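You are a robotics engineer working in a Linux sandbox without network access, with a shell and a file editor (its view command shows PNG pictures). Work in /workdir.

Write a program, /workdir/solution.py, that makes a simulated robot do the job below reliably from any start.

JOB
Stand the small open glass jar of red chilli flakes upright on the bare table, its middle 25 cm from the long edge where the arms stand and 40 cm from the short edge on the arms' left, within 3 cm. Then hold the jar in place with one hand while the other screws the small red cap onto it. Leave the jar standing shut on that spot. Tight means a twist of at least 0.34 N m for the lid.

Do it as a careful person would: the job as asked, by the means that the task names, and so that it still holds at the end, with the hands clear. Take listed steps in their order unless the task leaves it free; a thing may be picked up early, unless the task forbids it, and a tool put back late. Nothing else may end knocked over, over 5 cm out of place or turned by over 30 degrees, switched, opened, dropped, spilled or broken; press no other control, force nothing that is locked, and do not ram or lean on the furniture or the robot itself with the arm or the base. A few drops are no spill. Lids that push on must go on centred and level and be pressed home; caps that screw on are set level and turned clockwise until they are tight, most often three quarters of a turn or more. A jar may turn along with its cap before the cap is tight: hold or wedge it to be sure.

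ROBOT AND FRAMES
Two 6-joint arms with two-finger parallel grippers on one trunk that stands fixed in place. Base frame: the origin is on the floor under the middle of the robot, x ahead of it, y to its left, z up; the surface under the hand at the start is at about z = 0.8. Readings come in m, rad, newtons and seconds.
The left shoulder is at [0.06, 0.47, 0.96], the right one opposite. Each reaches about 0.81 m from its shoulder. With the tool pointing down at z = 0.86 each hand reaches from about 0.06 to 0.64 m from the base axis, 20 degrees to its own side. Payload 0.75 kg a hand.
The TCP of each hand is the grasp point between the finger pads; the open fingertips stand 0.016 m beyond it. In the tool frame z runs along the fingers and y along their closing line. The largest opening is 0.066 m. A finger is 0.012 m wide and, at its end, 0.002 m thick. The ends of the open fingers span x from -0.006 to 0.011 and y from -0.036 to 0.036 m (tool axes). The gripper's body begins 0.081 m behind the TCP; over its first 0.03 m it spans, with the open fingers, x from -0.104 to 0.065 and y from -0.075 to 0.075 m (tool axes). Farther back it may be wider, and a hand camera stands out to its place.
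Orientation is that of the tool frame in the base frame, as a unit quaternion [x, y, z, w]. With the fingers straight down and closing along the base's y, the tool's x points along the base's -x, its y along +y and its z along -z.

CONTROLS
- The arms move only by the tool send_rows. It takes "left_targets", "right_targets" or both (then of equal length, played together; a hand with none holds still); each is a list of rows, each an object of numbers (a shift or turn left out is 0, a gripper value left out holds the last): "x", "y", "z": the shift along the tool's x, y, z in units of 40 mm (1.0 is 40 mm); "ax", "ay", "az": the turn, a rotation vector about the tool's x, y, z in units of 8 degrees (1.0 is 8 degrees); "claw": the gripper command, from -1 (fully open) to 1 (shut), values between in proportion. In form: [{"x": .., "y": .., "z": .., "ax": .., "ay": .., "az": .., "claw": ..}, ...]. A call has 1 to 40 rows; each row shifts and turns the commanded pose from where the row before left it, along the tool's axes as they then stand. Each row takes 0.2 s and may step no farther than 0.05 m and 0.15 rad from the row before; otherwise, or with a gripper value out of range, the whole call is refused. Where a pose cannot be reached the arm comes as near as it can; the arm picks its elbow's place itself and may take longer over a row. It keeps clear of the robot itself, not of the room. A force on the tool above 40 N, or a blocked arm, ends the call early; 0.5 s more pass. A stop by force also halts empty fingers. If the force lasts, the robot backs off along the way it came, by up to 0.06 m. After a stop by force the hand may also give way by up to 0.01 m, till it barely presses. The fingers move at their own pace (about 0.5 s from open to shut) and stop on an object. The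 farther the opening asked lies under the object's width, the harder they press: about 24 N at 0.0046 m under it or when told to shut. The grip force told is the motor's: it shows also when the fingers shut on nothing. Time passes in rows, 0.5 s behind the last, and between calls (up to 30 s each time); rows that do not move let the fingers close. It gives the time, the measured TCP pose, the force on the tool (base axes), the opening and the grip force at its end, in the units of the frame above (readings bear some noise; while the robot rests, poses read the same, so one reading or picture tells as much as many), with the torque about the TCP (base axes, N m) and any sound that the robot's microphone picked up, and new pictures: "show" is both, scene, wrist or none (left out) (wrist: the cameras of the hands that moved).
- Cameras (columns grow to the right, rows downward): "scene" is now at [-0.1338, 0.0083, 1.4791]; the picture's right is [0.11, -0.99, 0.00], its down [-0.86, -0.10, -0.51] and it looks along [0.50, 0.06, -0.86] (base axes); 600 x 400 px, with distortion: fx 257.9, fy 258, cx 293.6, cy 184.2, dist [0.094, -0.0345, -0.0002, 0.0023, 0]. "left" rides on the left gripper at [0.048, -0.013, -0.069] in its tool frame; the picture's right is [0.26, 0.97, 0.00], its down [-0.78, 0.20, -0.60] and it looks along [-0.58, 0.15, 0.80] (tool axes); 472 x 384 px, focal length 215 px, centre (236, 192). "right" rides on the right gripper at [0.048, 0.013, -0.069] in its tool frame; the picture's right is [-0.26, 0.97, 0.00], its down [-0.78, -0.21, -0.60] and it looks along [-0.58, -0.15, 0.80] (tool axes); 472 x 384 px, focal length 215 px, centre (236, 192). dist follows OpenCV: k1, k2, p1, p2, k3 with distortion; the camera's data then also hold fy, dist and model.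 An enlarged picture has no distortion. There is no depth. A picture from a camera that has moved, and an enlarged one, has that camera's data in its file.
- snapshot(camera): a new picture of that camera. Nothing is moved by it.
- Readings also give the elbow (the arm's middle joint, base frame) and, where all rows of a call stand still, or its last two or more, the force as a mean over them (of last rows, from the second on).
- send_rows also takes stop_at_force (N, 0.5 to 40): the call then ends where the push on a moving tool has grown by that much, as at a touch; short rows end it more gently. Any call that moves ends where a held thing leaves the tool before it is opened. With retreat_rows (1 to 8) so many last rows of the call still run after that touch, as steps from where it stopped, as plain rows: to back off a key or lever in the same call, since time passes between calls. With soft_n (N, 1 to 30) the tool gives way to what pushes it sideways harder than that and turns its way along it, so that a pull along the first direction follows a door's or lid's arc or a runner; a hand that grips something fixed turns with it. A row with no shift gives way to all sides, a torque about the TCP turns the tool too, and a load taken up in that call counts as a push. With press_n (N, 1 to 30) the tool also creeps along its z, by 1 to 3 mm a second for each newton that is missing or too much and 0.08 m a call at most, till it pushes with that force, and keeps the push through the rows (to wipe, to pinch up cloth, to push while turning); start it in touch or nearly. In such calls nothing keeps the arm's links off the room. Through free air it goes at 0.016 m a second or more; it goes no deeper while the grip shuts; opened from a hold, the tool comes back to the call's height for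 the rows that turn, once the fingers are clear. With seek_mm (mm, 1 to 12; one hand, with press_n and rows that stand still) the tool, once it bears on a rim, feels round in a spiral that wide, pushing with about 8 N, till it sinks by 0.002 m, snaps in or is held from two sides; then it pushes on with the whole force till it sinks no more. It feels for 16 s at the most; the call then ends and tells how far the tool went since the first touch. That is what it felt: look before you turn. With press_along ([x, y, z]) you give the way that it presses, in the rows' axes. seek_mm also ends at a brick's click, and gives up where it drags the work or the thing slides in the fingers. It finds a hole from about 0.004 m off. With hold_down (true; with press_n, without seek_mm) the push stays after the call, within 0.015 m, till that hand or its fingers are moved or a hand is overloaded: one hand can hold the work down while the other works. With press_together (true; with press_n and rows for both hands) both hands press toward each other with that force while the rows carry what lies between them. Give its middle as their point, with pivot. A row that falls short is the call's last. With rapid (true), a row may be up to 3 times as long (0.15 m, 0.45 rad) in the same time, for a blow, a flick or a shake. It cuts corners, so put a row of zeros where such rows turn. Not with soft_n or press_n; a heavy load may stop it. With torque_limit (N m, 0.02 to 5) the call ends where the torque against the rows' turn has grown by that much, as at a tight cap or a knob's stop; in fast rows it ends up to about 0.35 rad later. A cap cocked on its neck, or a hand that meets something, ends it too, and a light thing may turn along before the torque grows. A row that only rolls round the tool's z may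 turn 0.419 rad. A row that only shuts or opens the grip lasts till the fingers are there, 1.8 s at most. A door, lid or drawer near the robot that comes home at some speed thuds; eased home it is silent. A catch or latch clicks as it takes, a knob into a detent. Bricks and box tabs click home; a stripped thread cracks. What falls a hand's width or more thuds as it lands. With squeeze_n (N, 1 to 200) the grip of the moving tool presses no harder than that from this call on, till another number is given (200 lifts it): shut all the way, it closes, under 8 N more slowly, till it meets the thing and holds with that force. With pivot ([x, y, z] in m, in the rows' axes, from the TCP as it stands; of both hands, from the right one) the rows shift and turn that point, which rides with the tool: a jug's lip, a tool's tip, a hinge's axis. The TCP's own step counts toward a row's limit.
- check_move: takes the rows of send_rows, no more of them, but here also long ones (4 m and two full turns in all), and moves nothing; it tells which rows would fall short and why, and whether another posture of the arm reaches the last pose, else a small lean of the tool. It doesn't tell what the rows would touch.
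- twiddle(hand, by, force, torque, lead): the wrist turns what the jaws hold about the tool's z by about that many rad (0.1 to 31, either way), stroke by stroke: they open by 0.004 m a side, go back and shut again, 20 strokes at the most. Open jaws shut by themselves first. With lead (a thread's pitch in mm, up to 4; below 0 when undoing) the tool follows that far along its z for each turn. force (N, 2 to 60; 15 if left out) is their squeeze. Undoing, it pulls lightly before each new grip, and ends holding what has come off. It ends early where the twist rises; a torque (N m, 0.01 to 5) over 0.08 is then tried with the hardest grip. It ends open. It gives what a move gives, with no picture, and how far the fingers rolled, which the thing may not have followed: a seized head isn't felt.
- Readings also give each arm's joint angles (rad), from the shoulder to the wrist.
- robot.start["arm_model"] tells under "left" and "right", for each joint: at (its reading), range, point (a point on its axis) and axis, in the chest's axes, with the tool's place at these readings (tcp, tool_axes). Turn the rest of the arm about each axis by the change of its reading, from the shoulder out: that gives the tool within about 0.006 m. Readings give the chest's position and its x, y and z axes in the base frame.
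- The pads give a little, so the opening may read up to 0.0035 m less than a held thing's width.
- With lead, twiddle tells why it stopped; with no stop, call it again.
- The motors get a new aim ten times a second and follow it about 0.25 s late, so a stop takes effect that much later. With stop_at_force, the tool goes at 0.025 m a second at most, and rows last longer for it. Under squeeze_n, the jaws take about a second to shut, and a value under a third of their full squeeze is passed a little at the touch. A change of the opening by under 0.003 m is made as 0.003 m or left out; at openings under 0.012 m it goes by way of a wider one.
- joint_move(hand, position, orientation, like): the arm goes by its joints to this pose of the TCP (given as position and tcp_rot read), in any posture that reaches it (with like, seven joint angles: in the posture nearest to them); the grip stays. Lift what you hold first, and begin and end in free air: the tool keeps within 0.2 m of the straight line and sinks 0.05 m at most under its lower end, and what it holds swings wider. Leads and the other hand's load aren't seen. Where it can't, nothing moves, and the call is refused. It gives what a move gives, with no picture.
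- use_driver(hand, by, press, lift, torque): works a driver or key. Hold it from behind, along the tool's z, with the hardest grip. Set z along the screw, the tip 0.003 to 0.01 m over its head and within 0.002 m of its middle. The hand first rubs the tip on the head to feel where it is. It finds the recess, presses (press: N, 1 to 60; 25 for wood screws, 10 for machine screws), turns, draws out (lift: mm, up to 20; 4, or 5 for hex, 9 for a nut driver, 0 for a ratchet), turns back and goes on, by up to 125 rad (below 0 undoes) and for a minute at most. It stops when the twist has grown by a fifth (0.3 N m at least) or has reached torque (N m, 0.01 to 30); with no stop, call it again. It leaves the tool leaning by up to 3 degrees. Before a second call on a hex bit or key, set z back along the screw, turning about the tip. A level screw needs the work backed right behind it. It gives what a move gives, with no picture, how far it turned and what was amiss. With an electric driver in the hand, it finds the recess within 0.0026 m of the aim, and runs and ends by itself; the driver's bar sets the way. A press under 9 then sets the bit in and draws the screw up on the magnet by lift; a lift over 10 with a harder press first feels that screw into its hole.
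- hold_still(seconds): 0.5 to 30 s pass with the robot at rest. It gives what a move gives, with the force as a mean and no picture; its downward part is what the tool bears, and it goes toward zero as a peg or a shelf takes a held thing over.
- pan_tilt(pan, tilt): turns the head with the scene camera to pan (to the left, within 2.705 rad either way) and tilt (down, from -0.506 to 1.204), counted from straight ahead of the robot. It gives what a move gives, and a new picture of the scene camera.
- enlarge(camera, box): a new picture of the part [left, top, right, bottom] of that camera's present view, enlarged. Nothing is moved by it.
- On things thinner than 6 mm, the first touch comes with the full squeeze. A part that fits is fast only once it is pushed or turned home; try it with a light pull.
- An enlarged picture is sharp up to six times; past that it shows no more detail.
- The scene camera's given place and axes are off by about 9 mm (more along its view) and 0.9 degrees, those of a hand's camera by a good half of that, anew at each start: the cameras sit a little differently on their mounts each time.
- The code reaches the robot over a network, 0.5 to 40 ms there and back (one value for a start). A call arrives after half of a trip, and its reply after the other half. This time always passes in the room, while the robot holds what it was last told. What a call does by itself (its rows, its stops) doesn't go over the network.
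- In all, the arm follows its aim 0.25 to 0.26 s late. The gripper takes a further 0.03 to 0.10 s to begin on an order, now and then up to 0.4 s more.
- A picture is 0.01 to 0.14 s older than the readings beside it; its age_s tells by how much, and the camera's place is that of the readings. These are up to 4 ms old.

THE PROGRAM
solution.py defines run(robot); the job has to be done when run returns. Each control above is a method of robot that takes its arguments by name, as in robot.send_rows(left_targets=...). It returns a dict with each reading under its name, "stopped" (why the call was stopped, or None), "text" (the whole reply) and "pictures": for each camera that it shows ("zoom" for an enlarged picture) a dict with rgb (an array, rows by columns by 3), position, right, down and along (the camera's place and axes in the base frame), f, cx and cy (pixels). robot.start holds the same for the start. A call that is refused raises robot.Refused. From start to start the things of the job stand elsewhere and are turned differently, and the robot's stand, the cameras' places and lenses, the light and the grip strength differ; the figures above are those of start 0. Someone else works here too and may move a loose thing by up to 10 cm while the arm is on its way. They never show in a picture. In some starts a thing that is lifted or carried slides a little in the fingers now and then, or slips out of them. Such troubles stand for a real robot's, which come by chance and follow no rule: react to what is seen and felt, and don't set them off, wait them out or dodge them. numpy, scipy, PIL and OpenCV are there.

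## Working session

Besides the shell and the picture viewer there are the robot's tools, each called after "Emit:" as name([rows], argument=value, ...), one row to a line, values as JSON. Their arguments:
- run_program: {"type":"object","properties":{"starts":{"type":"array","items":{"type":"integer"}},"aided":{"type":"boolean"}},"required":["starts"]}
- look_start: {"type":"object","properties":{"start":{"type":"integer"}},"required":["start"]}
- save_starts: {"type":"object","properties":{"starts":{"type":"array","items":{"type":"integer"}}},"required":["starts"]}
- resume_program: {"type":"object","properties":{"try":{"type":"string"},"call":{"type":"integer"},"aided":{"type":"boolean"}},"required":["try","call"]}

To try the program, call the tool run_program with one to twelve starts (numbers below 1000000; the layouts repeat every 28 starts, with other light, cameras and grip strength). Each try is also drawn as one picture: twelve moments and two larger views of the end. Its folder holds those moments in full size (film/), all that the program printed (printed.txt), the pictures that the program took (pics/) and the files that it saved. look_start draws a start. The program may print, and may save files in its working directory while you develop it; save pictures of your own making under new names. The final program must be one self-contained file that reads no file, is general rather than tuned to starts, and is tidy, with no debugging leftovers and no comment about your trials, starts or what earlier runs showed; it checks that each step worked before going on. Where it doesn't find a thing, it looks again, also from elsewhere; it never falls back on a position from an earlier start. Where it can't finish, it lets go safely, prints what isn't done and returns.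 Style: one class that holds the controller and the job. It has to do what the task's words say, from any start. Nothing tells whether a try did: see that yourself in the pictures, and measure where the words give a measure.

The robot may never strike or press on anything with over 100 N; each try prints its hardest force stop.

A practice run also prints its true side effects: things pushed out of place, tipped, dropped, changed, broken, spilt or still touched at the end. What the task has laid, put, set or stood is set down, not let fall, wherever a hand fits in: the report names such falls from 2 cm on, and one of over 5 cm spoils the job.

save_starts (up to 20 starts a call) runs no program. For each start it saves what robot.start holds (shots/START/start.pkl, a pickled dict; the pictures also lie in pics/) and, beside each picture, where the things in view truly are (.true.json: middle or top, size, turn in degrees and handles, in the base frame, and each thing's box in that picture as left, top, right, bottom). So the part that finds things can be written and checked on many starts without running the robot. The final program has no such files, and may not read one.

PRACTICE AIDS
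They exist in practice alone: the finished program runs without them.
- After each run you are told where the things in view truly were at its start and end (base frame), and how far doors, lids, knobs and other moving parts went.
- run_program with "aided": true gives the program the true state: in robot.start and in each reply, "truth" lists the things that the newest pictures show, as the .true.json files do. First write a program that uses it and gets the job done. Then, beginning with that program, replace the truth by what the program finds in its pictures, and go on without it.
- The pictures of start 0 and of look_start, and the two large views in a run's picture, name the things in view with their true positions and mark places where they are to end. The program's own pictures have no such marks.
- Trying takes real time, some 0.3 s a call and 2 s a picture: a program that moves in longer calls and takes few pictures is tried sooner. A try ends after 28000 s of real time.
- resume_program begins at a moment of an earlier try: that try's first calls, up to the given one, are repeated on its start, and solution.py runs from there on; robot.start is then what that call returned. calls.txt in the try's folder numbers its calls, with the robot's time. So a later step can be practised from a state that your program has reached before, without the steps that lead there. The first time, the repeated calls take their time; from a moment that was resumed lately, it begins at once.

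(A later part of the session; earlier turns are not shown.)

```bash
    inner, outer = (np.abs(radius - middle) < 0.004 for middle in (-0.005, 0.006))
    score = cv2.filter2D(pale, -1, inner / inner.sum() - outer / outer.sum())
    return on_table(grid[np.unravel_index(score.argmax(), score.shape)]) if score.max() > 0.45 else None


def red_places(view, thing):
    """Where the thing would stand, for each red patch of about its size."""
    red = (view.rgb @ REDNESS > 0.3 * (view.rgb[..., 0] + 20)).astype(np.uint8)
    _, _, stats, middles = cv2.connectedComponentsWithStats(cv2.morphologyEx(red, cv2.MORPH_OPEN, np.ones((3, 3))))
    points = on_level(view.K, view.pose, middles[1:], TABLE_Z + thing.red_height)
    areas = stats[1:, cv2.CC_STAT_AREA] * ((points - view.pose[:3, 3]) @ view.pose[:3, 2] / view.K[0, 0]) ** 2
    return [on_table(p) for p, area in zip(points, areas) if 4e-4 < area < 3.5e-3 and np.hypot(*p[:2]) < 0.85]


def ring(radius, height, count=72):
    angle = np.arange(count) * 2 * np.pi / count
    return np.stack([radius * np.cos(angle), radius * np.sin(angle), np.full(count, height)], 1)


def silhouette(rings, pose, view, count=90):
    """Evenly spaced points on the outline of a stack of rings, and its outward directions in the picture."""
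    points = np.vstack([ring(*r) for r in rings])
    pixels = project(view.K, view.pose, place(pose, points))
    hull = cv2.convexHull(pixels.astype(np.float32), returnPoints=False).ravel()
    hull = np.r_[hull, hull[0]]
    steps = np.diff(pixels[hull], axis=0)
    along = np.r_[0, np.cumsum(np.linalg.norm(steps, axis=1))]
    at = (np.arange(count) + 0.5) * along[-1] / count
    normals = unit(steps[np.searchsorted(along, at) - 1] @ QUARTER)
    return np.stack([np.interp(at, along, c) for c in points[hull].T], 1), normals


def outline(thing, pose, view):
    """Points at which the thing's red or its label's white ends, the directions outward, and which are white."""
    points, normals = silhouette(thing.rings, pose, view)
    if not thing.label:
        return points, normals, np.zeros(len(points), bool)
    radius, low, high = thing.label
    eye = place(np.linalg.inv(pose), view.pose[:3, 3])
    sight = points - eye
    a, b = (sight[:, :2] ** 2).sum(1), sight[:, :2] @ eye[:2]
    entry = eye[2] + sight[:, 2] * (-b - np.sqrt(np.maximum(b * b - a * (eye[:2] @ eye[:2] - radius ** 2), 0))) / a
    bare = (entry < low - 0.002) | (entry > high + 0.002)
    parts = [(points[bare], normals[bare])]
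    for height, inward in ((low, UP), (high, -UP)):
        edge = ring(radius, height)
        edge = edge[(unit(eye - edge)[:, :2] * edge[:, :2]).sum(1) > 0.25 * radius]
        here, onward, inside = (project(view.K, view.pose, place(pose, edge + 1e-3 * d))
                                for d in (0, np.cross(UP, edge), inward))
        across = unit(onward - here) @ QUARTER
        parts.append((edge, across * np.sign((across * (inside - here)).sum(1))[:, None]))
    points, normals = silhouette([(radius, low), (radius, high)], pose, view)
    sides = (points[:, 2] > low + 0.002) & (points[:, 2] < high - 0.002)
    points, normals = map(np.vstack, zip(*parts, (points[sides], normals[sides])))
    return points, normals, np.arange(len(points)) >= len(points) - sides.sum()


def find_edges(view, world, normals, white, reach):
    """Where the colour ends near these points: pixels, which of them are sound, and metres per pixel."""
    scale = np.linalg.norm(world.mean(0) - view.pose[:3, 3]) / view.K[0, 0]
    pace = max(0.5, 0.00015 / scale)
    span = int(reach / scale / pace) + 7
    steps = np.arange(-span, span + 1) * pace
    pixels = project(view.K, view.pose, world)
    sideways = (normals @ QUARTER)[:, None] * np.array([-2, 0, 2])[:, None] * pace
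    grid = pixels[:, None, None] + normals[:, None, None] * steps[:, None, None] + sideways[:, None]
    colours = sample(view.rgb, grid.reshape(len(world), -1, 2)).reshape(len(world), -1, 3, 3).mean(2)
    strength = np.where(white[:, None], colours[..., 2], colours @ REDNESS)
    drop = -gaussian_filter1d(strength, 1.6, axis=1, order=1)
    k = 5 + np.argmax((drop / (1 + (steps * scale / reach) ** 2))[:, 5:-5], axis=1)
    rows = np.arange(len(k))
    before, peak, after = (drop[rows, k + d] for d in (-1, 0, 1))
    shift = np.clip(0.5 * (before - after) / np.minimum(before - 2 * peak + after, -1e-6), -1, 1)
    found = pixels + normals * (steps[k] + shift * pace)[:, None]
    inner, outer = strength[rows, k - 4], strength[rows, k + 4]
    sound = (inner > np.where(white, 0.7, 0.27) * (colours[rows, k - 4, 0] + 20)) & (outer < 0.65 * inner)
    return found, sound & (found > 3).all(1) & (found < np.array(view.rgb.shape[1::-1]) - 4).all(1), scale


def fit(views, guesses, reach=0.008):
    """Refines guesses of (thing, pose, spread) on the outlines in all views at once.

    Gives the poses, and for each the largest share of its outline that a view shows where it should be.
    """
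    things, starts, spreads = zip(*guesses)
    n, middle = 5 * len(things), upright(place(starts[0], things[0].height * UP))
    spreads = [np.array(s)[[0, 0, 1, 2, 2]] for s in spreads] + [np.repeat(v.play, 3) for v in views]
    prior, x = np.diag(np.concatenate(spreads) ** -2), np.zeros(n + 6 * len(views))

    def poses(x):
        cameras = [middle @ nudge(d) @ np.linalg.inv(middle) @ v.pose for v, d in zip(views, x[n:].reshape(-1, 6))]
        return cameras, [frame(T[:3, :3] @ turn([d[3], d[4], 0]), T[:3, 3] + d[:3])
                         for T, d in zip(starts, x[:n].reshape(-1, 5))]

    def misses(x):
        cameras, bodies = poses(x)
        return [((project(views[j].K, cameras[j], place(bodies[i], points)) - found) * normals).sum(1)
                for i, j, points, normals, found, _ in edges]

    for span in (reach, reach, reach / 2, 0.002, 0.001, 0.001):
        edges, (cameras, bodies) = [], poses(x)
        for j, view in enumerate(views):
            view = SimpleNamespace(rgb=view.rgb, K=view.K, pose=cameras[j])
            for i, thing in enumerate(things):
                points, normals, white = outline(thing, bodies[i], view)
                found, sound, scale = find_edges(view, place(bodies[i], points), normals, white, span)
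                edges.append((i, j, points[sound], normals[sound] * scale, found[sound], len(points)))
        r0, J = jacobian(lambda x: np.concatenate(misses(x)), x)
        x0, width = x, 0.4 * span
        for _ in range(8):
            r = r0 + J @ (x - x0)
            w = (width / (width ** 2 + r ** 2)) ** 2 / 2
            x = x - np.linalg.solve(J.T @ (J * w[:, None]) + prior, J.T @ (w * r) + prior @ x)
    shares = [np.sum(np.abs(r) < 0.0006) / e[5] for e, r in zip(edges, misses(x))]
    return poses(x)[1], np.reshape(shares, (len(views), -1)).max(0)


def locate(view, thing, starts, spread):
    """The pose, refined from the best of these starts, at which a view shows the thing; None if it doesn't."""
    best, pose = thing.support, None
    for start in starts:
        for _ in range(2):
            (start,), (share,) = fit([view], [(thing, start, spread)])
        if share > best:
            best, pose = share, start
    return pose


class JarCapper:
    """The arms' controller and the job. A step that finds something amiss raises RuntimeError."""

    def __init__(self, robot):
        self.robot = robot
        self.state = robot.start
        self.chest = frame(np.array(robot.start["chest axes"]).T, robot.start["chest position"])
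        self.model = {h: {k: np.array(v, float) for k, v in robot.start["arm_model"][h].items()} for h in HANDS}
        self.shoulder = {h: place(self.chest, self.model[h]["point"][1]) for h in HANDS}
        self.aim = {h: self.joints(h) for h in HANDS}
        self.lag = {h: np.array([[-3, -30, -15, -3, -6, -7], [3, 2, 8, 3, 6, 7]]) * 1e-3 for h in HANDS}
        self.mount = {h: np.linalg.inv(self.forward(h, self.aim[h])) @ as_view(robot.start["pictures"][h]).pose
                      for h in HANDS}
        self.errors = np.zeros(31)
        self.sightings = []
        self.lens = self.table = self.goal = self.spot = self.bowl = None
        self.cap = SimpleNamespace(**CAP, pose=None, grasp=None)
        self.jar = SimpleNamespace(**JAR, pose=None, grasp=None)
        self.things = {"left": self.cap, "right": self.jar}
        self.standing = self.seated = self.tight = False

    def call(self, control, **arguments):
        try:
            reply = getattr(self.robot, control)(**arguments)
        except self.robot.Refused as refusal:
            raise RuntimeError(f"{control} was refused: {refusal}") from None
        if "left_position" in reply:
            self.state = reply
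        return reply

    # Kinematics

    def forward(self, hand, q, with_jacobian=False):
        """Tool pose as the motors would read it at these joint angles."""
        m, T, lines = self.model[hand], self.chest, []
        for i, angle in zip(JOINTS, q):
            axis, point = unit(m["axis"][i]), m["point"][i]
            lines.append((T[:3, :3] @ axis, place(T, point)))
            R = turn(axis * (angle - m["at"][i]))
            T = T @ frame(R, point - R @ point)
        U, _, V = np.linalg.svd(m["tool_axes"].T)
        T = T @ frame(U @ V, m["tcp"])
        if not with_jacobian:
            return T
        axes, points = np.array(lines).transpose(1, 0, 2)
        return T, np.hstack([np.cross(axes, T[:3, 3] - points), axes]).T

    def joints(self, hand):
        """Joint readings, sharpened by the finer reading of the tool's position."""
        q = np.array(self.state[hand + "_joint angles"])[JOINTS]
        T, J = self.forward(hand, q, True)
        J = J[:3]
        return q + J.T @ np.linalg.solve(J @ J.T + 0.04 * np.eye(3), self.state[hand + "_position"] - T[:3, 3])

    def arm_errors(self, hand, errors=None):
        """An arm's joint offsets, the error of its camera's mount, and that of the table's height."""
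        errors = self.errors if errors is None else errors
        start = 7 + 12 * HANDS.index(hand)
        return errors[start:start + 6], errors[start + 6:start + 12], errors[6]

    def tool(self, hand, q=None, errors=None):
        """True tool pose at these joint readings."""
        offsets, _, height = self.arm_errors(hand, errors)
        return shifted(self.forward(hand, (self.joints(hand) if q is None else q) + offsets), height * UP)

    def camera(self, hand, q=None, errors=None):
        return self.tool(hand, q, errors) @ self.mount[hand] @ nudge(self.arm_errors(hand, errors)[1])

    def scene_camera(self, errors=None):
        return self.lens.pose @ nudge((self.errors if errors is None else errors)[:6])

    def bearing(self, hand, point):
        return np.arctan2(*(point - self.shoulder[hand])[1::-1])

    def solve(self, hand, goal, flat=False):
        """Joint readings that truly put the tool at goal; flat keeps the forearm unrolled and frees the heading."""
        offsets, _, height = self.arm_errors(hand)
        low, high = self.model[hand]["range"][JOINTS].T + [[0.03], [-0.03]]
        low[ELBOW] = 0.36
        q, weight = np.clip(self.joints(hand), low, high), np.array([1, 1, 1, 0.3, 0.3, 0.3])
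        if flat:
            q[FOREARM], weight[5] = 0, 0
        elif goal[2, 2] < -0.9:
            q[FOREARM], q[WRIST] = 0, 1.5
        for _ in range(60):
            T, J = self.forward(hand, q + offsets, True)
            if flat:
                J[:, FOREARM] = 0
            J, gap = J * weight[:, None], pose_gap(shifted(goal, -height * UP), T) * weight
            step = np.linalg.solve(J.T @ J + (1e-6 + 0.1 * gap @ gap) * np.eye(6), J.T @ gap)
            q = np.clip(q + step, low, high)
            if np.abs(step).max() < 1e-5:
                break
        return q

    # Motion

    def send(self, hand, aim, pace, **options):
        """Moves the joints' aim along a straight line in joint space; False if the arm was stopped."""
        last, end = self.forward(hand, self.aim[hand]), self.forward(hand, aim)
        gap = pose_gap(end, last)
        count = int(np.ceil(max(np.linalg.norm(gap[:3]) / pace, np.abs(aim - self.aim[hand]).max() / 0.12,
                                np.linalg.norm(gap[3:]) / 0.12, 1)))
        path = np.linspace(self.aim[hand], aim, min(count, 40) + 1)
        if np.abs(path[:, WRIST]).min() < 0.12:
            reply = self.call("joint_move", hand=hand, position=end[:3, 3].tolist(), like=np.insert(aim, 2, 0).tolist(),
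                              orientation=Rotation.from_matrix(end[:3, :3]).as_quat().tolist())
        else:
            rows = []
            for pose in (self.forward(hand, q) for q in path[1:]):
                step, last = np.linalg.inv(last) @ pose, pose
                values = np.r_[step[:3, 3] / 0.04, rotvec(step[:3, :3]) / np.radians(8)]
                rows.append(dict(zip(("x", "y", "z", "ax", "ay", "az"), map(float, values))))
            reply = self.call("send_rows", **{hand + "_targets": rows}, **options)
        arrived = not reply["stopped"] and "out of reach" not in reply["text"]
        self.aim[hand] = aim if arrived else self.joints(hand)
        return arrived

    def drive(self, hand, target, pace=0.02, touching=False, **options):
        """Takes the joints to target, aiming past it by what friction and sag hold back in free air."""
        start, lag = self.joints(hand), self.lag[hand]
        wanted = target - start
        active, side = np.abs(wanted) > [0.001, 0.003, 0.003, 0.002, 0.002, 0.004], (wanted > 0).astype(int)
        aim = np.where(active, target + lag[side, range(6)], self.aim[hand])
        arrived = self.send(hand, aim, pace, **options)
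        self.check_grasp(self.things[hand])
        if arrived and not touching:
            now = self.joints(hand)
            for j in np.flatnonzero(active):
                if (now[j] - start[j]) * np.sign(wanted[j]) > 0.004:
                    lag[side[j], j] += 0.7 * (aim[j] - now[j] - lag[side[j], j])
                else:
                    lag[side[j], j] += np.clip(target[j] - now[j], -0.006, 0.006)
            np.clip(lag, [-0.01, -0.065, -0.04, -0.01, -0.015, -0.02], [0.01, 0.02, 0.03, 0.01, 0.015, 0.02], out=lag)
        return arrived

    def go(self, hand, goal, pace=0.02, within=None, touching=False):
        """Moves the true tool to goal and, given limits, settles it within them."""
        flat, stops = hand == "right" and goal[2, 2] > -0.97, 0
        for _ in range(7):
            target = self.solve(hand, goal, flat)
            if not self.drive(hand, target, pace, touching):
                stops += 1
                if stops == 3:
                    raise RuntimeError(f"the {hand} arm is held up")
            elif within is None or is_within(pose_gap(self.tool(hand, target), self.tool(hand)), within):
                return

    def ease_cap(self, shift, touching=False):
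        """A small shift of the held cap by the fewest joints, which is the most exact."""
        q = self.joints("left")
        _, J = jacobian(lambda q: place(self.tool("left", q), self.cap.grasp[:3, 3]), q)
        if shift[:2].any():
            q[[WAIST, WRIST]] += np.linalg.solve(J[:2, [WAIST, WRIST]], shift[:2])
        q[SHOULDER] += shift[2] / J[2, SHOULDER]
        self.drive("left", q, 0.004, touching)

    def grip(self, hand, gap):
        """Opens or shuts the fingers to gap; gives the opening that they come to."""
        self.things[hand].grasp = None
        self.call("send_rows", **{hand + "_targets": [{"claw": float(np.clip(1 - 2 * gap / OPEN, -1, 1))}]})
        return self.state[hand + "_finger_gap"]

    def check_grasp(self, thing):
        if thing.grasp is not None and self.state[thing.hand + "_finger_gap"] < 0.025:
            thing.grasp = None
            raise RuntimeError(f"the {thing.name} slipped out of the fingers")

    def withdraw(self, hand):
        """Opens the hand, lifts it clear and parks it out of the scene camera's way."""
        park = hand_pose([0.33, 0.94 * self.shoulder[hand][1], 1.14], 0)
        if self.state[hand + "_finger_gap"] < OPEN - 0.004:
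            self.grip(hand, OPEN)
        T = self.tool(hand)
        if T[2, 3] < 0.935:
            self.go(hand, shifted(T, (0.945 - T[2, 3]) * UP), 0.01)
        if T[2, 3] < 0.98:
            self.go(hand, shifted(T, (1.0 - T[2, 3]) * UP - 0.05 * level(self.bearing(hand, T[:3, 3]))))
        if apart(T[:3, 3], park[:3, 3]) > 0.03:
            self.go(hand, park, 0.035)

    # Seeing

    def zoom(self, centre, power):
        """Enlarged scene picture around a point."""
        seen = place(np.linalg.inv(self.scene_camera()), centre)
        pixel = cv2.projectPoints(seen[None], np.zeros(3), np.zeros(3), self.lens.K, self.lens.dist)[0].ravel()
        whole = np.array(self.lens.rgb.shape[1::-1])
        corner = np.clip(pixel - whole / power / 2, 0, whole - whole / power)
        box = [int(c) for c in np.r_[corner, corner + whole / power]]
        return as_view(self.call("enlarge", camera="scene", box=box)["pictures"]["zoom"], self.scene_camera())

    def survey(self):
        """Builds a sharp mosaic of the near part of the table."""
        self.call("pan_tilt", pan=0.15, tilt=0.88)
        picture = self.call("snapshot", camera="scene")["pictures"]["scene"]
        self.lens = as_view(picture)
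        self.lens.dist = np.array(picture["dist"], float)
        K = np.array([[1000.0, 0, 900], [0, 1000, 400], [0, 0, 1]])
        total, weight = np.zeros((900, 1800, 3), np.float32), np.zeros((900, 1800, 1), np.float32)
        for x in (0.62, 0.28):
            for y in (0.44, 0.08, -0.28):
                tile = self.zoom(np.array([x, y, TABLE_Z]), 3.6)
                ramp = np.minimum.outer(*[np.minimum(np.arange(n), np.arange(n)[::-1]) for n in tile.rgb.shape[:2]])
                warp = (K @ np.linalg.inv(tile.K))[:2]
                ramp = cv2.warpAffine(ramp.clip(0, 30).astype(np.float32), warp, (1800, 900))[..., None]
                total += cv2.warpAffine(tile.rgb, warp, (1800, 900), flags=cv2.INTER_CUBIC) * ramp
                weight += ramp
        rgb = np.maximum(total / np.maximum(weight, 1e-6), 1) * (weight > 0)
        self.table = SimpleNamespace(rgb=rgb, K=K, pose=self.scene_camera())

    def hand_views(self, *hands):
        pictures = self.call("send_rows", **{h + "_targets": [{}] for h in hands}, show="wrist")["pictures"]
        return [as_view(pictures[h], self.camera(h), (0.01, 0.002)) for h in hands]

    def count_sightings(self, hand):
        return sum(s.hand == hand for s in self.sightings)

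    def look(self, hand):
        """A picture from the hand, which also betters the arm's model where enough of the table shows."""
        view, = self.hand_views(hand)
        pairs = register(view, self.table, 60 if self.count_sightings(hand) < 2 else 24)
        if pairs:
            self.sightings.append(SimpleNamespace(hand=hand, q=self.joints(hand), K=view.K, play=np.zeros(6),
                                                  pairs=pairs))
            self.calibrate()
            view.pose = self.camera(hand)
        return view

    def calibrate(self):
        """Fits joint offsets, camera mounts and the scene camera's pose to all sightings."""
        arm = [0.06] * 6 + [0.007] * 3 + [0.004] * 3
        prior = np.diag(np.array([0.012] * 3 + [0.008] * 3 + [0.004] + arm * 2) ** -2)
        play = np.diag(np.array([0.002, 0.002, 0.003, 0.004, 0.004, 0.008]) ** -2)

        def miss(x):
            errors = self.errors.copy()
            errors[used] = x
            pixels, source, weights = s.pairs
            points = on_level(self.table.K, self.scene_camera(errors), source)
            seen = project(s.K, self.camera(s.hand, s.q + s.play, errors), points)
            return np.einsum("nij,nj->ni", weights, seen - pixels).ravel() / 0.4

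        for _ in range(6):
            A, b, parts = prior.copy(), prior @ self.errors, []
            for s in self.sightings:
                used = np.r_[0:7, 7 + 12 * HANDS.index(s.hand) + np.arange(12)]
                r, J = jacobian(miss, self.errors[used])
                P = J[:, 7:13]
                solved = np.linalg.solve(P.T @ P + play, np.c_[P.T @ J, P.T @ r + play @ s.play])
                A[np.ix_(used, used)] += J.T @ J - J.T @ P @ solved[:, :-1]
                b[used] += J.T @ r - J.T @ P @ solved[:, -1]
                parts.append((s, used, solved))
            step = -np.linalg.solve(A, b)
            self.errors = self.errors + step
            for s, used, solved in parts:
                s.play = s.play - solved[:, -1] - solved[:, :-1] @ step[used]
            if np.abs(step).max() < 5e-4:
                break
        self.table.pose = self.scene_camera()

    def learn_arm(self, hand, poses):
        """Looks at the table from these poses (x, y, z, heading, pitch) till three looks are placed."""
        for *position, heading, pitch in poses:
            if self.count_sightings(hand) < 3:
                self.go(hand, hand_pose(position, heading, np.radians(pitch)), 0.035)
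                self.look(hand)
        self.withdraw(hand)
        if self.count_sightings(hand) < 2:
            raise RuntimeError(f"the {hand} camera doesn't make out the table")

    def search(self, thing):
        """Finds a standing thing, and the bowl, with the scene camera or else from the hands."""
        for centre in ([0.4, -0.03], [0.45, 0.3], [0.45, -0.3]):
            wide = self.zoom(on_table(centre), 1.8)
            bowl = find_bowl(wide)
            self.bowl = self.bowl if bowl is None else bowl
            for foot in sorted(red_places(wide, thing), key=lambda p: p[0])[:4]:
                thing.pose = locate(self.zoom(foot + thing.height / 2 * UP, 6), thing, [upright(foot)], STANDING)
                if thing.pose is not None:
                    return
        for hand in (h for h in HANDS if self.things[h].grasp is None):
            for x, y in ((0.32, 0.25), (0.5, 0.25), (0.5, 0.05), (0.32, 0.0)):
                self.go(hand, hand_pose([x, y * np.sign(self.shoulder[hand][1]), 1.05], 0, np.radians(70)), 0.035)
                view = self.look(hand)
                thing.pose = locate(view, thing, map(upright, red_places(view, thing)), STANDING)
                if thing.pose is not None:
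                    break
            self.withdraw(hand)
            if thing.pose is not None:
                return
        raise RuntimeError(f"the {thing.name} is nowhere to be seen")

    def confirm(self, thing, view, limit=0.015):
        """Measures a standing thing anew, which has to be about where it was."""
        pose = locate(view, thing, [thing.pose], STANDING)
        if pose is None or apart(pose[:3, 3], thing.pose[:3, 3]) > limit:
            raise RuntimeError(f"the {thing.name} isn't where it was")
        thing.pose = pose

    def check_hold(self, thing):
        """Measures how a thing sits in the fingers, where it may have slid down."""
        view, = self.hand_views(thing.hand)
        self.check_grasp(thing)
        tool = self.tool(thing.hand)
        pose = locate(view, thing, [shifted(tool @ thing.grasp, -slide * UP) for slide in (0, 0.008, 0.016, 0.024)],
                      HELD)
        if pose is None:
            raise RuntimeError(f"the {thing.name} doesn't sit right in the fingers")
        thing.pose, thing.grasp = pose, np.linalg.inv(tool) @ pose

    def gauge(self):
        """Where the cap's foot is from the middle of the jar's rim, by all three cameras."""
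        cap, jar = self.cap, self.jar
        views = self.hand_views(*HANDS) + [self.zoom(place(jar.pose, 0.07 * UP), 6)]
        self.check_grasp(cap)
        start = cap.pose if cap.grasp is None else self.tool("left") @ cap.grasp
        jar_start = self.tool("right") @ jar.grasp
        for _ in range(2):
            (jar_start, start), shares = fit(views, [(jar, jar_start, (0.005, 0.002, 0.02)), (cap, start, HELD)])
        if shares[0] < jar.support or shares[1] < cap.support:
            raise RuntimeError("the cap isn't seen over the jar")
        jar.pose, cap.pose = jar_start, start
        if cap.grasp is not None:
            cap.grasp = np.linalg.inv(self.tool("left")) @ cap.pose
        return cap.pose[:3, 3] - place(jar.pose, jar.height * UP)

    # Handling

    def room(self, T, *things):
        """Clearance of the gripper at T from the bowl and from these standing things."""
        cylinders = [(t.pose[:3, 3], t.width / 2, t.pose[2, 3] + t.height) for t in things if t.pose is not None]
        if self.bowl is not None:
            cylinders.append((self.bowl, BOWL_RADIUS, BOWL_RIM))
        return min([clearance(T, *c) for c in cylinders], default=1.0)

    def jar_pose(self, foot, height, pitch):
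        return hand_pose(foot + height * UP, self.bearing("right", foot), pitch)

    def close_in(self, thing, grasp_pose, offsets, within):
        """Comes up to a standing thing by way of offsets from its grasp pose, looking at each, and grips it."""
        hand = thing.hand
        for offset in offsets:
            self.go(hand, shifted(grasp_pose(), offset), within=(0.004, 0.006, 0.03))
            self.confirm(thing, self.look(hand))
        for _ in range(3):
            self.go(hand, grasp_pose(), 0.008, within)
            self.confirm(thing, *self.hand_views(hand))
            if is_within(pose_gap(grasp_pose(), self.tool(hand)), (2 * within[0], 2 * within[1], 1)):
                break
        self.shut(thing)

    def shut(self, thing):
        gap = self.grip(thing.hand, 0)
        if not -0.006 < gap - thing.width < 0.003:
            raise RuntimeError(f"the fingers didn't close on the {thing.name}")
        thing.grasp = np.linalg.inv(self.tool(thing.hand)) @ thing.pose
        self.check_hold(thing)

    def carry(self, thing, foot, pace=0.015, within=None, heading=None, axis=UP, touching=False):
        """Takes a held thing's foot to a point, with its axis upright."""
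        R = self.tool(thing.hand)[:3, :3]
        heading = self.bearing(thing.hand, foot) if heading is None else heading
        R = turn((heading - np.arctan2(-R[0, 1], R[1, 1])) * UP) @ R
        R = turn(np.cross(R @ thing.grasp[:3, 2], axis)) @ R
        self.go(thing.hand, frame(R, foot - R @ thing.grasp[:3, 3]), pace, within, touching)

    def foot(self, thing):
        return place(self.tool(thing.hand), thing.grasp[:3, 3])

    def set_down(self, thing, point, heading=None):
        """Lowers a held thing till the table bears it, and lets go."""
        self.carry(thing, point + 0.012 * UP, 0.012, (0.003, 0.004, 0.02), heading)
        self.check_hold(thing)
        for depth in (0.003, 0.006, 0.009):
            self.carry(thing, point - depth * UP, 0.004, heading=heading, touching=True)
            if self.foot(thing)[2] > point[2] - depth + 0.002 and self.foot(thing)[2] < point[2] + 0.002:
                break
        thing.pose = upright(on_table(self.foot(thing)))
        self.grip(thing.hand, OPEN)

    # The job

    def prepare(self):
        for hand in HANDS:
            self.withdraw(hand)
        self.survey()
        self.learn_arm("left", [(0.33, 0.3, 0.98, 0.6, 90), (0.45, 0.15, 0.96, -1.9, 90), (0.35, 0.12, 0.96, 0.9, 90),
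                                (0.4, 0.25, 1.02, -0.6, 90), (0.42, 0.2, 1.0, 1.5, 90)])
        self.learn_arm("right", [(0.33, -0.25, 1.02, 1.9, 90), (0.36, -0.05, 1.0, 0.2, 90), (0.45, 0.05, 1.0, 0.9, 55),
                                 (0.4, 0.0, 1.02, 0.9, 70), (0.35, 0.1, 1.0, 1.1, 50)])
        self.goal = find_goal(self.table)
        if self.goal is None:
            raise RuntimeError("the table's edges don't show")

    def choose_spot(self):
        """The place well inside the tolerance that eases the left arm's reach and clears the bowl."""
        def worth(spot):
            room = self.room(self.jar_pose(spot, HOLD_HEIGHT, HOLD_PITCH))
            stretch = max(apart(spot, self.shoulder["left"]) - 0.54, 0)
            return 2 * min(room, 0.012) - stretch - 0.3 * apart(spot, self.goal)

        self.spot = max((self.goal + distance * level(heading) for distance in np.linspace(0, 0.018, 4)
                         for heading in np.arange(0, 2 * np.pi, 0.25)), key=worth)

    def cap_heading(self):
        """The left hand's heading in mid stroke, where it best clears the right hand."""
        return self.bearing("right", self.goal)

    def take_cap(self):
        """Picks the cap up and holds it low, out of the right arm's way."""
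        cap = self.cap
        self.search(self.jar)
        self.search(cap)
        usual = self.cap_heading() - HALF_STROKE

        def grasp_pose(heading):
            return hand_pose(place(cap.pose, CAP_HEIGHT * UP), heading)

        heading = max(usual + np.arange(-1.5, 1.8, 0.25),
                      key=lambda h: min(self.room(grasp_pose(h), self.jar), 0.03) - 0.002 * abs(h - usual))
        self.close_in(cap, lambda: grasp_pose(heading), [0.14 * UP, 0.04 * UP], (0.001, 0.001, 0.012))
        self.carry(cap, self.foot(cap) + 0.015 * UP, 0.008, heading=heading)
        self.check_hold(cap)
        self.carry(cap, self.goal + [-0.06, 0.24, 0.015], 0.02, heading=usual)

    def fetch_jar(self):
        """Lifts the jar from above, as out of the bowl, and stands it where it can be taken from the side."""
        jar = self.jar

        def grasp_pose():
            return self.jar_pose(jar.pose[:3, 3], PICK_HEIGHT, PICK_PITCH)

        def worth(point):
            return min(self.room(self.jar_pose(point, HOLD_HEIGHT, HOLD_PITCH)), 0.02) - 0.1 * apart(point, self.goal)

        back = -grasp_pose()[:3, 2]
        self.close_in(jar, grasp_pose, [0.15 * back, 0.085 * back], (0.0015, 0.003, 0.015))
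        halt = max((on_table(self.shoulder["right"]) + 0.655 * level(self.bearing("right", self.goal) + swing)
                    for swing in np.arange(0, 0.21, 0.02)), key=worth)
        start = self.foot(jar)
        self.carry(jar, start + 0.012 * UP, 0.006)
        self.check_hold(jar)
        high = on_table(start) + (BOWL_RIM - TABLE_Z + 0.025) * UP
        self.carry(jar, high)
        self.check_hold(jar)
        self.carry(jar, high + unit(halt - on_table(start)) * min(apart(halt, start), 0.125))
        self.set_down(jar, halt)
        for pitch in np.linspace(PICK_PITCH, HOLD_PITCH, 4)[1:-1]:
            self.go("right", self.jar_pose(jar.pose[:3, 3], HOLD_HEIGHT + 0.015, pitch))

    def hold_jar(self, offsets):
        self.close_in(self.jar, lambda: self.jar_pose(self.jar.pose[:3, 3], HOLD_HEIGHT, HOLD_PITCH), offsets,
                      (0.002, 0.003, 0.015))

    def stand_jar(self):
        """Ends with the jar on its spot and the right hand holding it from the side."""
        jar = self.jar
        self.search(jar)
        self.choose_spot()
        foot = jar.pose[:3, 3]
        if (0.6 < apart(foot, self.shoulder["right"]) < 0.78
                and self.room(self.jar_pose(foot, HOLD_HEIGHT, HOLD_PITCH)) > 0):
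            self.hold_jar([0.12 * UP - 0.04 * level(self.bearing("right", foot)), 0.07 * UP, 0.015 * UP])
        else:
            self.fetch_jar()
            self.hold_jar([0.015 * UP])
        for _ in range(3):
            if apart(jar.pose[:3, 3], self.spot) < 0.006 and tilt(jar.pose) < 0.04:
                break
            self.carry(jar, self.foot(jar) + 0.012 * UP, 0.005)
            self.set_down(jar, self.spot)
            self.hold_jar([0.012 * UP])
        if apart(jar.pose[:3, 3], self.goal) > TOLERANCE - 0.005:
            raise RuntimeError("the jar doesn't stand on its spot")
        self.standing = True

    def bring_cap(self):
        cap, heading = self.cap, self.cap_heading() - HALF_STROKE
        beside = on_table(self.jar.pose[:3, 3]) - 0.1 * level(self.bearing("left", self.spot))
        self.check_hold(cap)
        self.carry(cap, beside + 0.115 * UP, heading=heading)
        self.check_hold(cap)

    def seat_cap(self):
        """Lowers the cap over the neck, which it passes only when centred within a millimetre."""
        cap, jar, heading = self.cap, self.jar, self.cap_heading() - HALF_STROKE
        self.carry(cap, place(jar.pose, (jar.height + 0.012) * UP), 0.012, (0.003, 0.004, 0.02), heading)
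        self.gauge()
        for attempt in range(7):
            aside = 0.001 * min(attempt, 1) * level(2.4 * attempt)
            self.carry(cap, place(jar.pose, (jar.height + 0.005) * UP) + aside, 0.005, (0.0015, 0.002, 0.015), heading,
                       jar.pose[:3, 2])
            offset = self.gauge()
            for _ in range(4):
                if apart(offset, aside) < 0.0005:
                    break
                self.ease_cap((aside - offset) * [1, 1, 0])
                offset = self.gauge()
            self.ease_cap(-(offset[2] + 0.005) * UP, touching=True)
            for _ in range(4):
                offset = self.gauge()
                if offset[2] < -0.003:
                    self.ease_cap((SEATED - offset[2]) * UP, touching=True)
                    if self.let_cap_settle():
                        return
                    break
                self.ease_cap(np.r_[(aside - offset)[:2], -0.005 - offset[2]], touching=True)
            self.ease_cap((0.007 - self.gauge()[2]) * UP)
        raise RuntimeError("the cap doesn't go over the neck")

    def let_cap_settle(self):
        """Opens the fingers a little; True if the cap lies level on the thread, else it is gripped again."""
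        cap, jar = self.cap, self.jar
        self.grip("left", cap.width + 0.009)
        cap.pose = jar.pose @ upright((jar.height + SEATED) * UP)
        self.seated = self.gauge()[2] < SEATED + 0.002 and tilt(cap.pose, jar.pose[:3, 2]) < 0.08
        if not self.seated:
            self.regrip_cap(self.cap_heading() - HALF_STROKE)
        return self.seated

    def regrip_cap(self, heading):
        """Rolls the opened hand to heading and grips the cap on the jar squarely; gives the wrist's friction."""
        cap = self.cap
        self.grip("left", cap.width + 0.009)
        q, R = self.joints("left"), self.tool("left")
        q[ROLL] += heading - np.arctan2(-R[0, 1], R[1, 1])
        self.drive("left", q)
        friction = -self.twist()
        for _ in range(3):
            self.confirm(cap, *self.hand_views("left"))
            goal = hand_pose(place(cap.pose, CAP_HEIGHT * UP), heading)
            if is_within(pose_gap(goal, self.tool("left")), (0.002, 0.003, 0.04)):
                break
            self.go("left", goal, 0.004, (0.0012, 0.002, 0.015))
        self.shut(cap)
        return friction

    def twist(self):
        """The left wrist's torque against a clockwise turn."""
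        return -self.forward("left", self.joints("left"))[:3, 2] @ self.state["left_torque"]

    def screw_cap(self):
        """Turns the cap stroke by stroke till the twist is well past tight, or the jar begins to turn along."""
        frictions, twists = [], [0.0]
        for _ in range(8):
            frictions.append(self.regrip_cap(self.cap_heading() + HALF_STROKE))
            end = self.joints("left")[ROLL] - 2 * HALF_STROKE
            while self.joints("left")[ROLL] > end + 0.03:
                q = self.joints("left")
                q[ROLL] = max(q[ROLL] - (0.25 if twists[-1] < 0.12 else 0.08), end)
                q[SHOULDER] += 0.004
                self.drive("left", q, touching=True)
                twists.append(self.twist() - np.clip(np.mean(frictions), 0.02, 0.1))
                if min(twists[-2:]) > TIGHT + 0.07 or min(twists[-5:]) > TIGHT:
                    if self.gauge()[2] > (SEATED + HOME) / 2:
                        raise RuntimeError("the cap binds before it is down")
                    self.tight = True
                    return
        raise RuntimeError("the cap doesn't get tight")

    def finish(self):
        """Lets go and checks from afar that the jar stands shut on its spot."""
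        for hand in HANDS:
            self.withdraw(hand)
        view = self.zoom(place(self.jar.pose, 0.05 * UP), 6)
        self.confirm(self.jar, view)
        if apart(self.jar.pose[:3, 3], self.goal) > TOLERANCE - 0.004:
            self.standing = False
            raise RuntimeError("the jar has left its spot")

    def carry_on(self):
        """Does the steps that are still open."""
        if self.goal is None:
            self.prepare()
        if not self.seated and self.cap.grasp is None:
            self.standing = False
            self.withdraw("right")
            self.take_cap()
        if not self.standing:
            self.stand_jar()
        if not self.seated:
            self.bring_cap()
            self.seat_cap()
        if not self.tight:
            self.screw_cap()
        self.finish()

    def regroup(self):
        """After a setback: parks the hands that hold nothing."""
        for hand in HANDS:
            if self.things[hand].grasp is None:
                self.withdraw(hand)

    def work(self):
        for _ in range(4):
            try:
                self.carry_on()
                print("The jar stands shut on its spot.")
                return
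            except RuntimeError as setback:
                print(f"Setback: {setback}.")
                self.regroup()


def run(robot):
    JarCapper(robot).work()
EOF
cat > dev/foot.py <<'EOF'


import pickle,sys,time,traceback,functools
np.set_printoptions(precision=4,suppress=True,linewidth=200)
NAMES={'jar':'spice jar','cap':'lid'}
class Spy:
    def __init__(s,r): s.r=r;s.start=r.start;s.Refused=r.Refused;s.log=[('start',{},r.start)];s.gaps={}
    def __getattr__(s,n):
        def f(**k):
            try: o=getattr(s.r,n)(**k)
            except s.r.Refused as e:
                print('REFUSED',n,e);raise
            s.log.append((n,k,o))
            ex=[x for x in o['text'].split('\n') if not x.startswith(('left_','right_','left joints allow','right joints allow','chest','head','time','truth','stops so far'))] if n not in('enlarge','snapshot') else []
            if ex: print('   !#%d'%(len(s.log)-1),n,' | '.join(ex)[:400])
            return o
        return f
    def truth(s,name):
        for n,k,o in s.log[::-1]:
            for th in o.get('truth') or []:
                if th['name']==name: return th
def mm(x): return (np.asarray(x)*1000).round(1)
def dg(x): return np.degrees(x).round(1)
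def small(v): return SimpleNamespace(**{**v.__dict__,'rgb':v.rgb.astype(np.uint8)})
_locate,_fit=locate,fit
J=None;LAST=[]
def fit(views,guesses,*a):
    r=_fit(views,guesses,*a);LAST.append(r[1]);return r
def locate(view,thing,starts,spread):
    starts=list(starts);LAST.clear();p=_locate(view,thing,starts,spread)
    t=J.robot.truth(NAMES[thing.name]);s='  locate #%d %s shares %s'%(len(J.robot.log)-1,thing.name,np.ravel(LAST[1::2]).round(2))
    if p is not None:
        s+=' foot %s tilt %s'%(mm(p[:3,3]),dg(p[:2,2]))
        if t: s+=' -truth %s (tilt %s)'%(mm(place(p,thing.height/2*UP)-t['centre']),t['tilt'])
        l=np.linalg.inv(J.tool(thing.hand))@p
        if np.linalg.norm(l[:3,3])<0.12: s+=' tcp-foot %s gap %s'%(mm(J.tool(thing.hand)[:3,3]-p[:3,3]),mm(J.state[thing.hand+'_finger_gap']))
    print(s);J.mark('locate',name=thing.name,view=small(view),starts=starts,spread=spread,pose=p);return p
class Dev(JarCapper):
    def __init__(s,r): s.marks=[];s.drives=[];super().__init__(r)
    def mark(s,tag,**k):
        s.marks.append(dict(tag=tag,call=len(s.robot.log)-1,q={h:s.joints(h) for h in HANDS},tool={h:s.tool(h) for h in HANDS},gap={h:s.state[h+'_finger_gap'] for h in HANDS},
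            truth={n:s.robot.truth(n) for n in('spice jar','lid','cereal bowl')},**k))
    def look(s,hand):
        p0=s.camera(hand);n=len(s.sightings);v=super().look(hand);g=pose_gap(v.pose,p0)
        print('  look #%d'%(len(s.robot.log)-1),hand,len(s.sightings[-1].pairs[0]) if len(s.sightings)>n else 'unplaced','change',mm(g[:3]),dg(g[3:]),'play',dg(s.sightings[-1].play) if len(s.sightings)>n else '');return v
    def drive(s,hand,target,*a,**k):
        q0=s.joints(hand);a0=s.aim[hand].copy();ok=super().drive(hand,target,*a,**k);g=pose_gap(s.tool(hand,target),s.tool(hand))
        print('    drive #%d'%(len(s.robot.log)-1),hand[0],s.robot.log[-1][0][:4],'at',mm(s.tool(hand)[:3,3]),'miss',mm(g[:3]),dg(np.linalg.norm(g[3:])),'F',s.state[hand+'_wrist_force'],'tw %.2f'%s.twist() if hand=='left' else '', 'rMz %.2f'%s.state['right_torque'][2],'gap',mm(s.state[hand+'_finger_gap']),'el %.2f'%s.joints(hand)[2],'t',s.state['time'])
        s.drives.append(dict(hand=hand,q0=q0,aim0=a0,target=target.copy(),aim=s.aim[hand].copy(),q=s.joints(hand),ok=ok,call=len(s.robot.log)-1,F=s.state[hand+'_wrist_force'],M=s.state[hand+'_torque']));return ok
    def hand_views(s,*h):
        s.views=super().hand_views(*h);return s.views
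    def zoom(s,*a):
        s.zoomed=super().zoom(*a);return s.zoomed
    def gauge(s,*a,**k):
        LAST.clear();d=None
        try: d=super().gauge(*a,**k);return d
        finally:
            tj,tl=s.robot.truth('spice jar'),s.robot.truth('lid')
            print('  gauge #%d'%(len(s.robot.log)-1),'off',None if d is None else mm(d),'tilts',dg(s.jar.pose[:2,2]),dg(s.cap.pose[:2,2]),np.round(LAST[-1],2) if LAST else '','held' if s.cap.grasp is not None else 'free',*(('| truth',mm(np.array(tl['centre'])-tj['centre']-[0,0,0.059]),tj['tilt'],tl['tilt'],'yaw',tj['yaw'],tl['yaw']) if tj and tl else ()))
            s.mark('gauge',views=[small(v) for v in s.views+[s.zoomed]],jar=s.jar.pose,cap=s.cap.pose,offset=d,held=s.cap.grasp is not None,tight=s.tight)
def stage(name):
    f=getattr(JarCapper,name)
    def g(s,*a,**k):
        print('==',name,*[x.name for x in a if hasattr(x,'name')],'#%d'%(len(s.robot.log)-1),'t',s.state['time'])
        if name in KEEP:
            d={k:v for k,v in s.__dict__.items() if k not in('robot','marks','drives','views','zoomed','table','state')}
            pickle.dump(d,open('at_%d.pkl'%(len(s.robot.log)-1),'wb'))
        r=f(s,*a,**k)
        if name=='prepare': print('  goal',mm(s.goal),'errors',dg(s.errors[7:13]),dg(s.errors[19:25]),mm(s.errors[6]))
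        if name=='choose_spot': print('  spot',mm(s.spot),'bowl',s.bowl,'room',mm(s.room(s.jar_pose(s.spot,HOLD_HEIGHT,HOLD_PITCH))))
        return r
    setattr(Dev,name,g)
KEEP=('take_cap','stand_jar','bring_cap','seat_cap','screw_cap','finish','regroup')
for n in KEEP+('prepare','choose_spot','search','fetch_jar','hold_jar','set_down','shut','regrip_cap','let_cap_settle','withdraw'): stage(n)
def script(j,spy): j.work()
RESUME=None
def run(robot):
    global J
    spy=Spy(robot);f=open('out.txt','w');so=sys.stdout;sys.stdout=f
    if RESUME:
        J=j=Dev.__new__(Dev);j.__dict__.update(pickle.load(open('/workdir/runs/%s/at_%d.pkl'%RESUME,'rb')));j.robot=spy;j.state=robot.start;j.marks=[];j.drives=[]
        j.table=pickle.load(open('/workdir/runs/%s/state.pkl'%RESUME[0],'rb'))['table'];j.table.rgb=j.table.rgb.astype(np.float32);j.table.pose=j.scene_camera()
    else: J=j=Dev(spy)
    try: script(j,spy)
    except Exception: traceback.print_exc(file=f);print('EXC',repr(sys.exc_info()[1]),file=so)
    finally:
        sys.stdout=so;f.close()
        print(*[l.strip() for l in open('out.txt') if l.startswith(('Setback','The jar','Not done'))])
        d={k:v for k,v in j.__dict__.items() if k not in('robot','views','zoomed')}
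        if d.get('table') is not None: d['table']=SimpleNamespace(**{**d['table'].__dict__,'rgb':d['table'].rgb.astype(np.float16)})
        pickle.dump(d,open('state.pkl','wb'))
        pickle.dump([(n,k,{a:b for a,b in o.items() if a!='pictures'}) for n,k,o in spy.log],open('log.pkl','wb'))
EOF
echo 'cat dev/main.py dev/foot.py ${1:+dev/$1.py} > solution.py' > dev/mk.sh
cat > dev/ld.py <<'EOF'
import pickle,sys,glob,os,numpy as np,cv2
sys.path.insert(0,'/workdir/dev')
exec(open('/workdir/dev/main.py').read())
from mont import mont
np.set_printoptions(precision=4,suppress=True,linewidth=200)
def big(v):
    v.rgb=v.rgb.astype(np.float32)
    if not hasattr(v,'play'): v.play=(0.003,0.001)
def load(d):
    s=pickle.load(open(f'/workdir/runs/{os.path.basename(d)}/state.pkl','rb'))
    j=JarCapper.__new__(JarCapper);j.__dict__.update(s)
    if j.table is not None: j.table.rgb=j.table.rgb.astype(np.float32)
    for m in j.marks or []:
        for v in ([m['view']] if 'view' in m else m.get('views',[])): big(v)
    return j
def mm(x): return (np.asarray(x)*1000).round(1)
def dg(x): return np.degrees(x).round(2)
cap,jar=SimpleNamespace(**CAP),SimpleNamespace(**JAR)
def draw(v,items,size=330,gain=1.3):
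    P=np.vstack([project(v.K,v.pose,place(p,np.vstack([ring(0.028,-0.005),ring(0.028,t.height+0.005)]))) for t,p in items])
    lo=np.maximum(P.min(0),0);hi=np.minimum(P.max(0),v.rgb.shape[1::-1]);c=(lo+hi)/2;s=size/max((hi-lo).max(),10)
    A=np.array([[s,0,size/2-s*c[0]],[0,s,size/2-s*c[1]]])
    im=cv2.warpAffine(np.clip(v.rgb[...,::-1]*gain,0,255).astype(np.uint8),A,(size,size),flags=cv2.INTER_CUBIC)
    for t,p in items:
        for q in project(v.K,v.pose,place(p,outline(t,p,v)[0])): cv2.circle(im,tuple(np.round(A@np.r_[q,1]).astype(int).clip(-999,9999)),1,(0,255,0),-1)
    return im
EOF
cat > dev/t.py <<'EOF'
from ld import *
import time
for d in sorted(glob.glob('/workdir/runs/016_*'))+sorted(glob.glob('/workdir/runs/017_*'))+sorted(glob.glob('/workdir/runs/008_*'))+['007_start1','012_start0']:
    j=load(d);t=j.table;t0=time.time();g=find_goal(t);t1=time.time()-t0
    tr=j.marks[0]['truth'];lid=np.array(tr['lid']['centre']);b=find_bowl(t)
    print(d[-11:],'goal err',mm(g-lid-[0.11,0.06,0])[:2],'%.1fs'%t1,'bowl',mm(b-tr['cereal bowl']['centre'])[:2] if b is not None else None,'cap',[mm(p-lid)[:2].tolist() for p in red_places(t,cap)],'jar',[mm(p-tr['spice jar']['centre'])[:2].tolist() for p in red_places(t,jar)])
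    if '016' in d:
        o=[]
        for m in j.marks:
            for th in (jar,cap):
                for p in red_places(m['view'],th):
                    s=upright(p)
                    for k in range(2): (s,),(sh,)=fit([m['view']],[(th,s,STANDING)])
                    o.append('%s %.2f d%.0f'%(th.name,sh,1e3*apart(p,s[:3,3])))
            o.append('|')
        print('       ',*o)
EOF
cd dev; python3 t.py
```

```text
016_start10 goal err [-17.  -19.7] 0.6s bowl [-30.   8.] cap [[62.4, -322.5], [-25.6, -3.0]] jar [[302.9, -126.5], [-30.1, 7.3], [-110.2, 298.1]]
        jar 0.67 d14 cap 0.38 d6 | jar 0.11 d9 cap 1.00 d12 |
016_start12 goal err [0.7 4.8] 0.6s bowl [-2. 14.] cap [[87.3, -348.6], [-3.2, 10.0]] jar [[-2.9, 14.0], [-85.3, 340.4]]
        jar 0.75 d5 cap 0.34 d8 | jar 0.11 d8 cap 1.00 d4 |
016_start13 goal err [ -1.  -15.8] 0.6s bowl [-10.  -3.] cap [[82.1, -289.5], [-6.0, -8.4]] jar [[-7.7, -5.2], [-87.9, 250.7]]
        jar 0.66 d8 cap 0.31 d5 | jar 0.13 d5 cap 1.00 d4 |
016_start14 goal err [16.   3.8] 0.6s bowl [14. -2.] cap [[104.3, -392.2], [14.3, -0.3]] jar [[12.6, -2.2], [-69.4, 354.6]]
        jar 0.48 d8 cap 0.36 d6 | jar 0.12 d8 cap 1.00 d3 |
016_start16 goal err [-9.7 -4.2] 0.6s bowl [-18.   2.] cap [[68.9, -158.7], [-13.7, -0.6]] jar [[-19.7, 0.8], [-94.9, 144.8]]
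        jar 0.15 d1 jar 0.11 d8 cap 0.40 d8 cap 0.77 d3 | jar 0.45 d13 jar 0.14 d8 cap 0.34 d8 cap 1.00 d3 |
/016_start2 goal err [18.4 -0.4] 0.6s bowl [20.  1.] cap [[108.9, -314.8], [16.8, -0.1]] jar [[16.7, 1.3], [-67.1, 287.7]]
        jar 0.59 d8 cap 0.40 d5 | jar 0.13 d8 cap 1.00 d1 |
/016_start4 goal err [-23.3  -2.4] 0.6s bowl [-30.  13.] cap [[62.5, -343.6], [-28.5, 5.2]] jar [[308.5, -94.9], [-29.9, 13.1], [-112.8, 330.6]]
        jar 0.59 d9 cap 0.34 d7 | jar 0.12 d9 cap 1.00 d8 |
/016_start5 goal err [-12.3 -17.8] 0.6s bowl [-18.  -6.] cap [[70.6, -270.2], [-15.8, -9.7]] jar [[-18.2, -7.1], [-96.8, 230.1]]
        jar 0.18 d1 cap 0.28 d8 | jar 0.13 d8 cap 1.00 d3 |
/016_start6 goal err [-4.4  5.8] 0.6s bowl [-2. 11.] cap [[91.9, -338.2], [-7.9, 8.9]] jar [[-3.2, 9.9], [-94.1, 326.0]]
        jar 0.61 d6 cap 0.33 d7 | jar 0.12 d8 cap 1.00 d2 |
/016_start7 goal err [ 10.9 -10.8] 0.6s bowl [ 2. -2.] cap [[6.3, -6.3], [-42.9, -193.9]] jar [[42.9, 169.1], [-2.0, -1.6]]
        jar 0.16 d0 cap 0.18 d3 | jar 0.12 d9 cap 1.00 d4 |
/016_start8 goal err [-13.8 -10.7] 0.7s bowl [-24.  -2.] cap [[97.3, -200.4], [-18.2, -4.7]] jar [[-23.8, -3.1], [-128.9, 175.1]]
        jar 0.64 d8 cap 0.36 d7 | jar 0.12 d8 cap 1.00 d4 |
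/016_start9 goal err [11.4  9.9] 0.6s bowl [14. 10.] cap [[103.6, -304.8], [10.1, 9.3]] jar [[11.9, 9.8], [-73.2, 295.8]]
        jar 0.63 d7 cap 0.40 d6 | jar 0.12 d8 cap 1.00 d0 |
017_start14 goal err [-1.7 -5.8] 0.6s bowl [-8. -2.] cap [[80.7, -392.7], [-5.0, -4.6]] jar [[-9.8, -2.6], [-87.8, 350.6]]
/017_start2 goal err [ 9. -4.] 0.6s bowl [4. 1.] cap [[95.7, -316.8], [6.1, -2.3]] jar [[5.0, -0.9], [-76.6, 285.6]]
017_start22 goal err [ 2.8 -1.2] 0.6s bowl [2. 5.] cap [[90.2, -370.1], [-0.6, -1.1]] jar [[0.9, 3.8], [-81.8, 340.2]]
008_start11 goal err [ -6.2 -12.3] 0.6s bowl [-12.  -8.] cap [[-10.4, -9.9], [-66.8, -197.6]] jar [[33.6, 165.3], [-17.8, -5.8]]
008_start15 goal err [7.  0.6] 0.6s bowl [2. 3.] cap [[88.5, -136.2], [4.6, 1.2]] jar [[-0.4, 1.7], [-76.8, 126.9]]
008_start22 goal err [4.  2.4] 0.6s bowl [2. 7.] cap [[90.7, -367.4], [0.4, 2.9]] jar [[1.4, 6.8], [-80.9, 344.4]]
/008_start3 goal err [1.6 3.2] 0.6s bowl [-2.  6.] cap [[33.2, -188.7], [-2.5, 4.0]] jar [[-3.9, 6.3], [-36.4, 182.2]]
007_start1 goal err [-1.3 -5. ] 0.6s bowl [-6. -2.] cap [[80.1, -250.8], [-4.7, -4.7]] jar [[-9.0, -2.2], [-86.2, 221.9]]
012_start0 goal err [ 3.3 -2.8] 0.6s bowl [-4.  0.] cap [[83.2, -279.5], [-0.2, -1.8]] jar [[-5.1, 0.0], [-81.3, 253.3]]
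```

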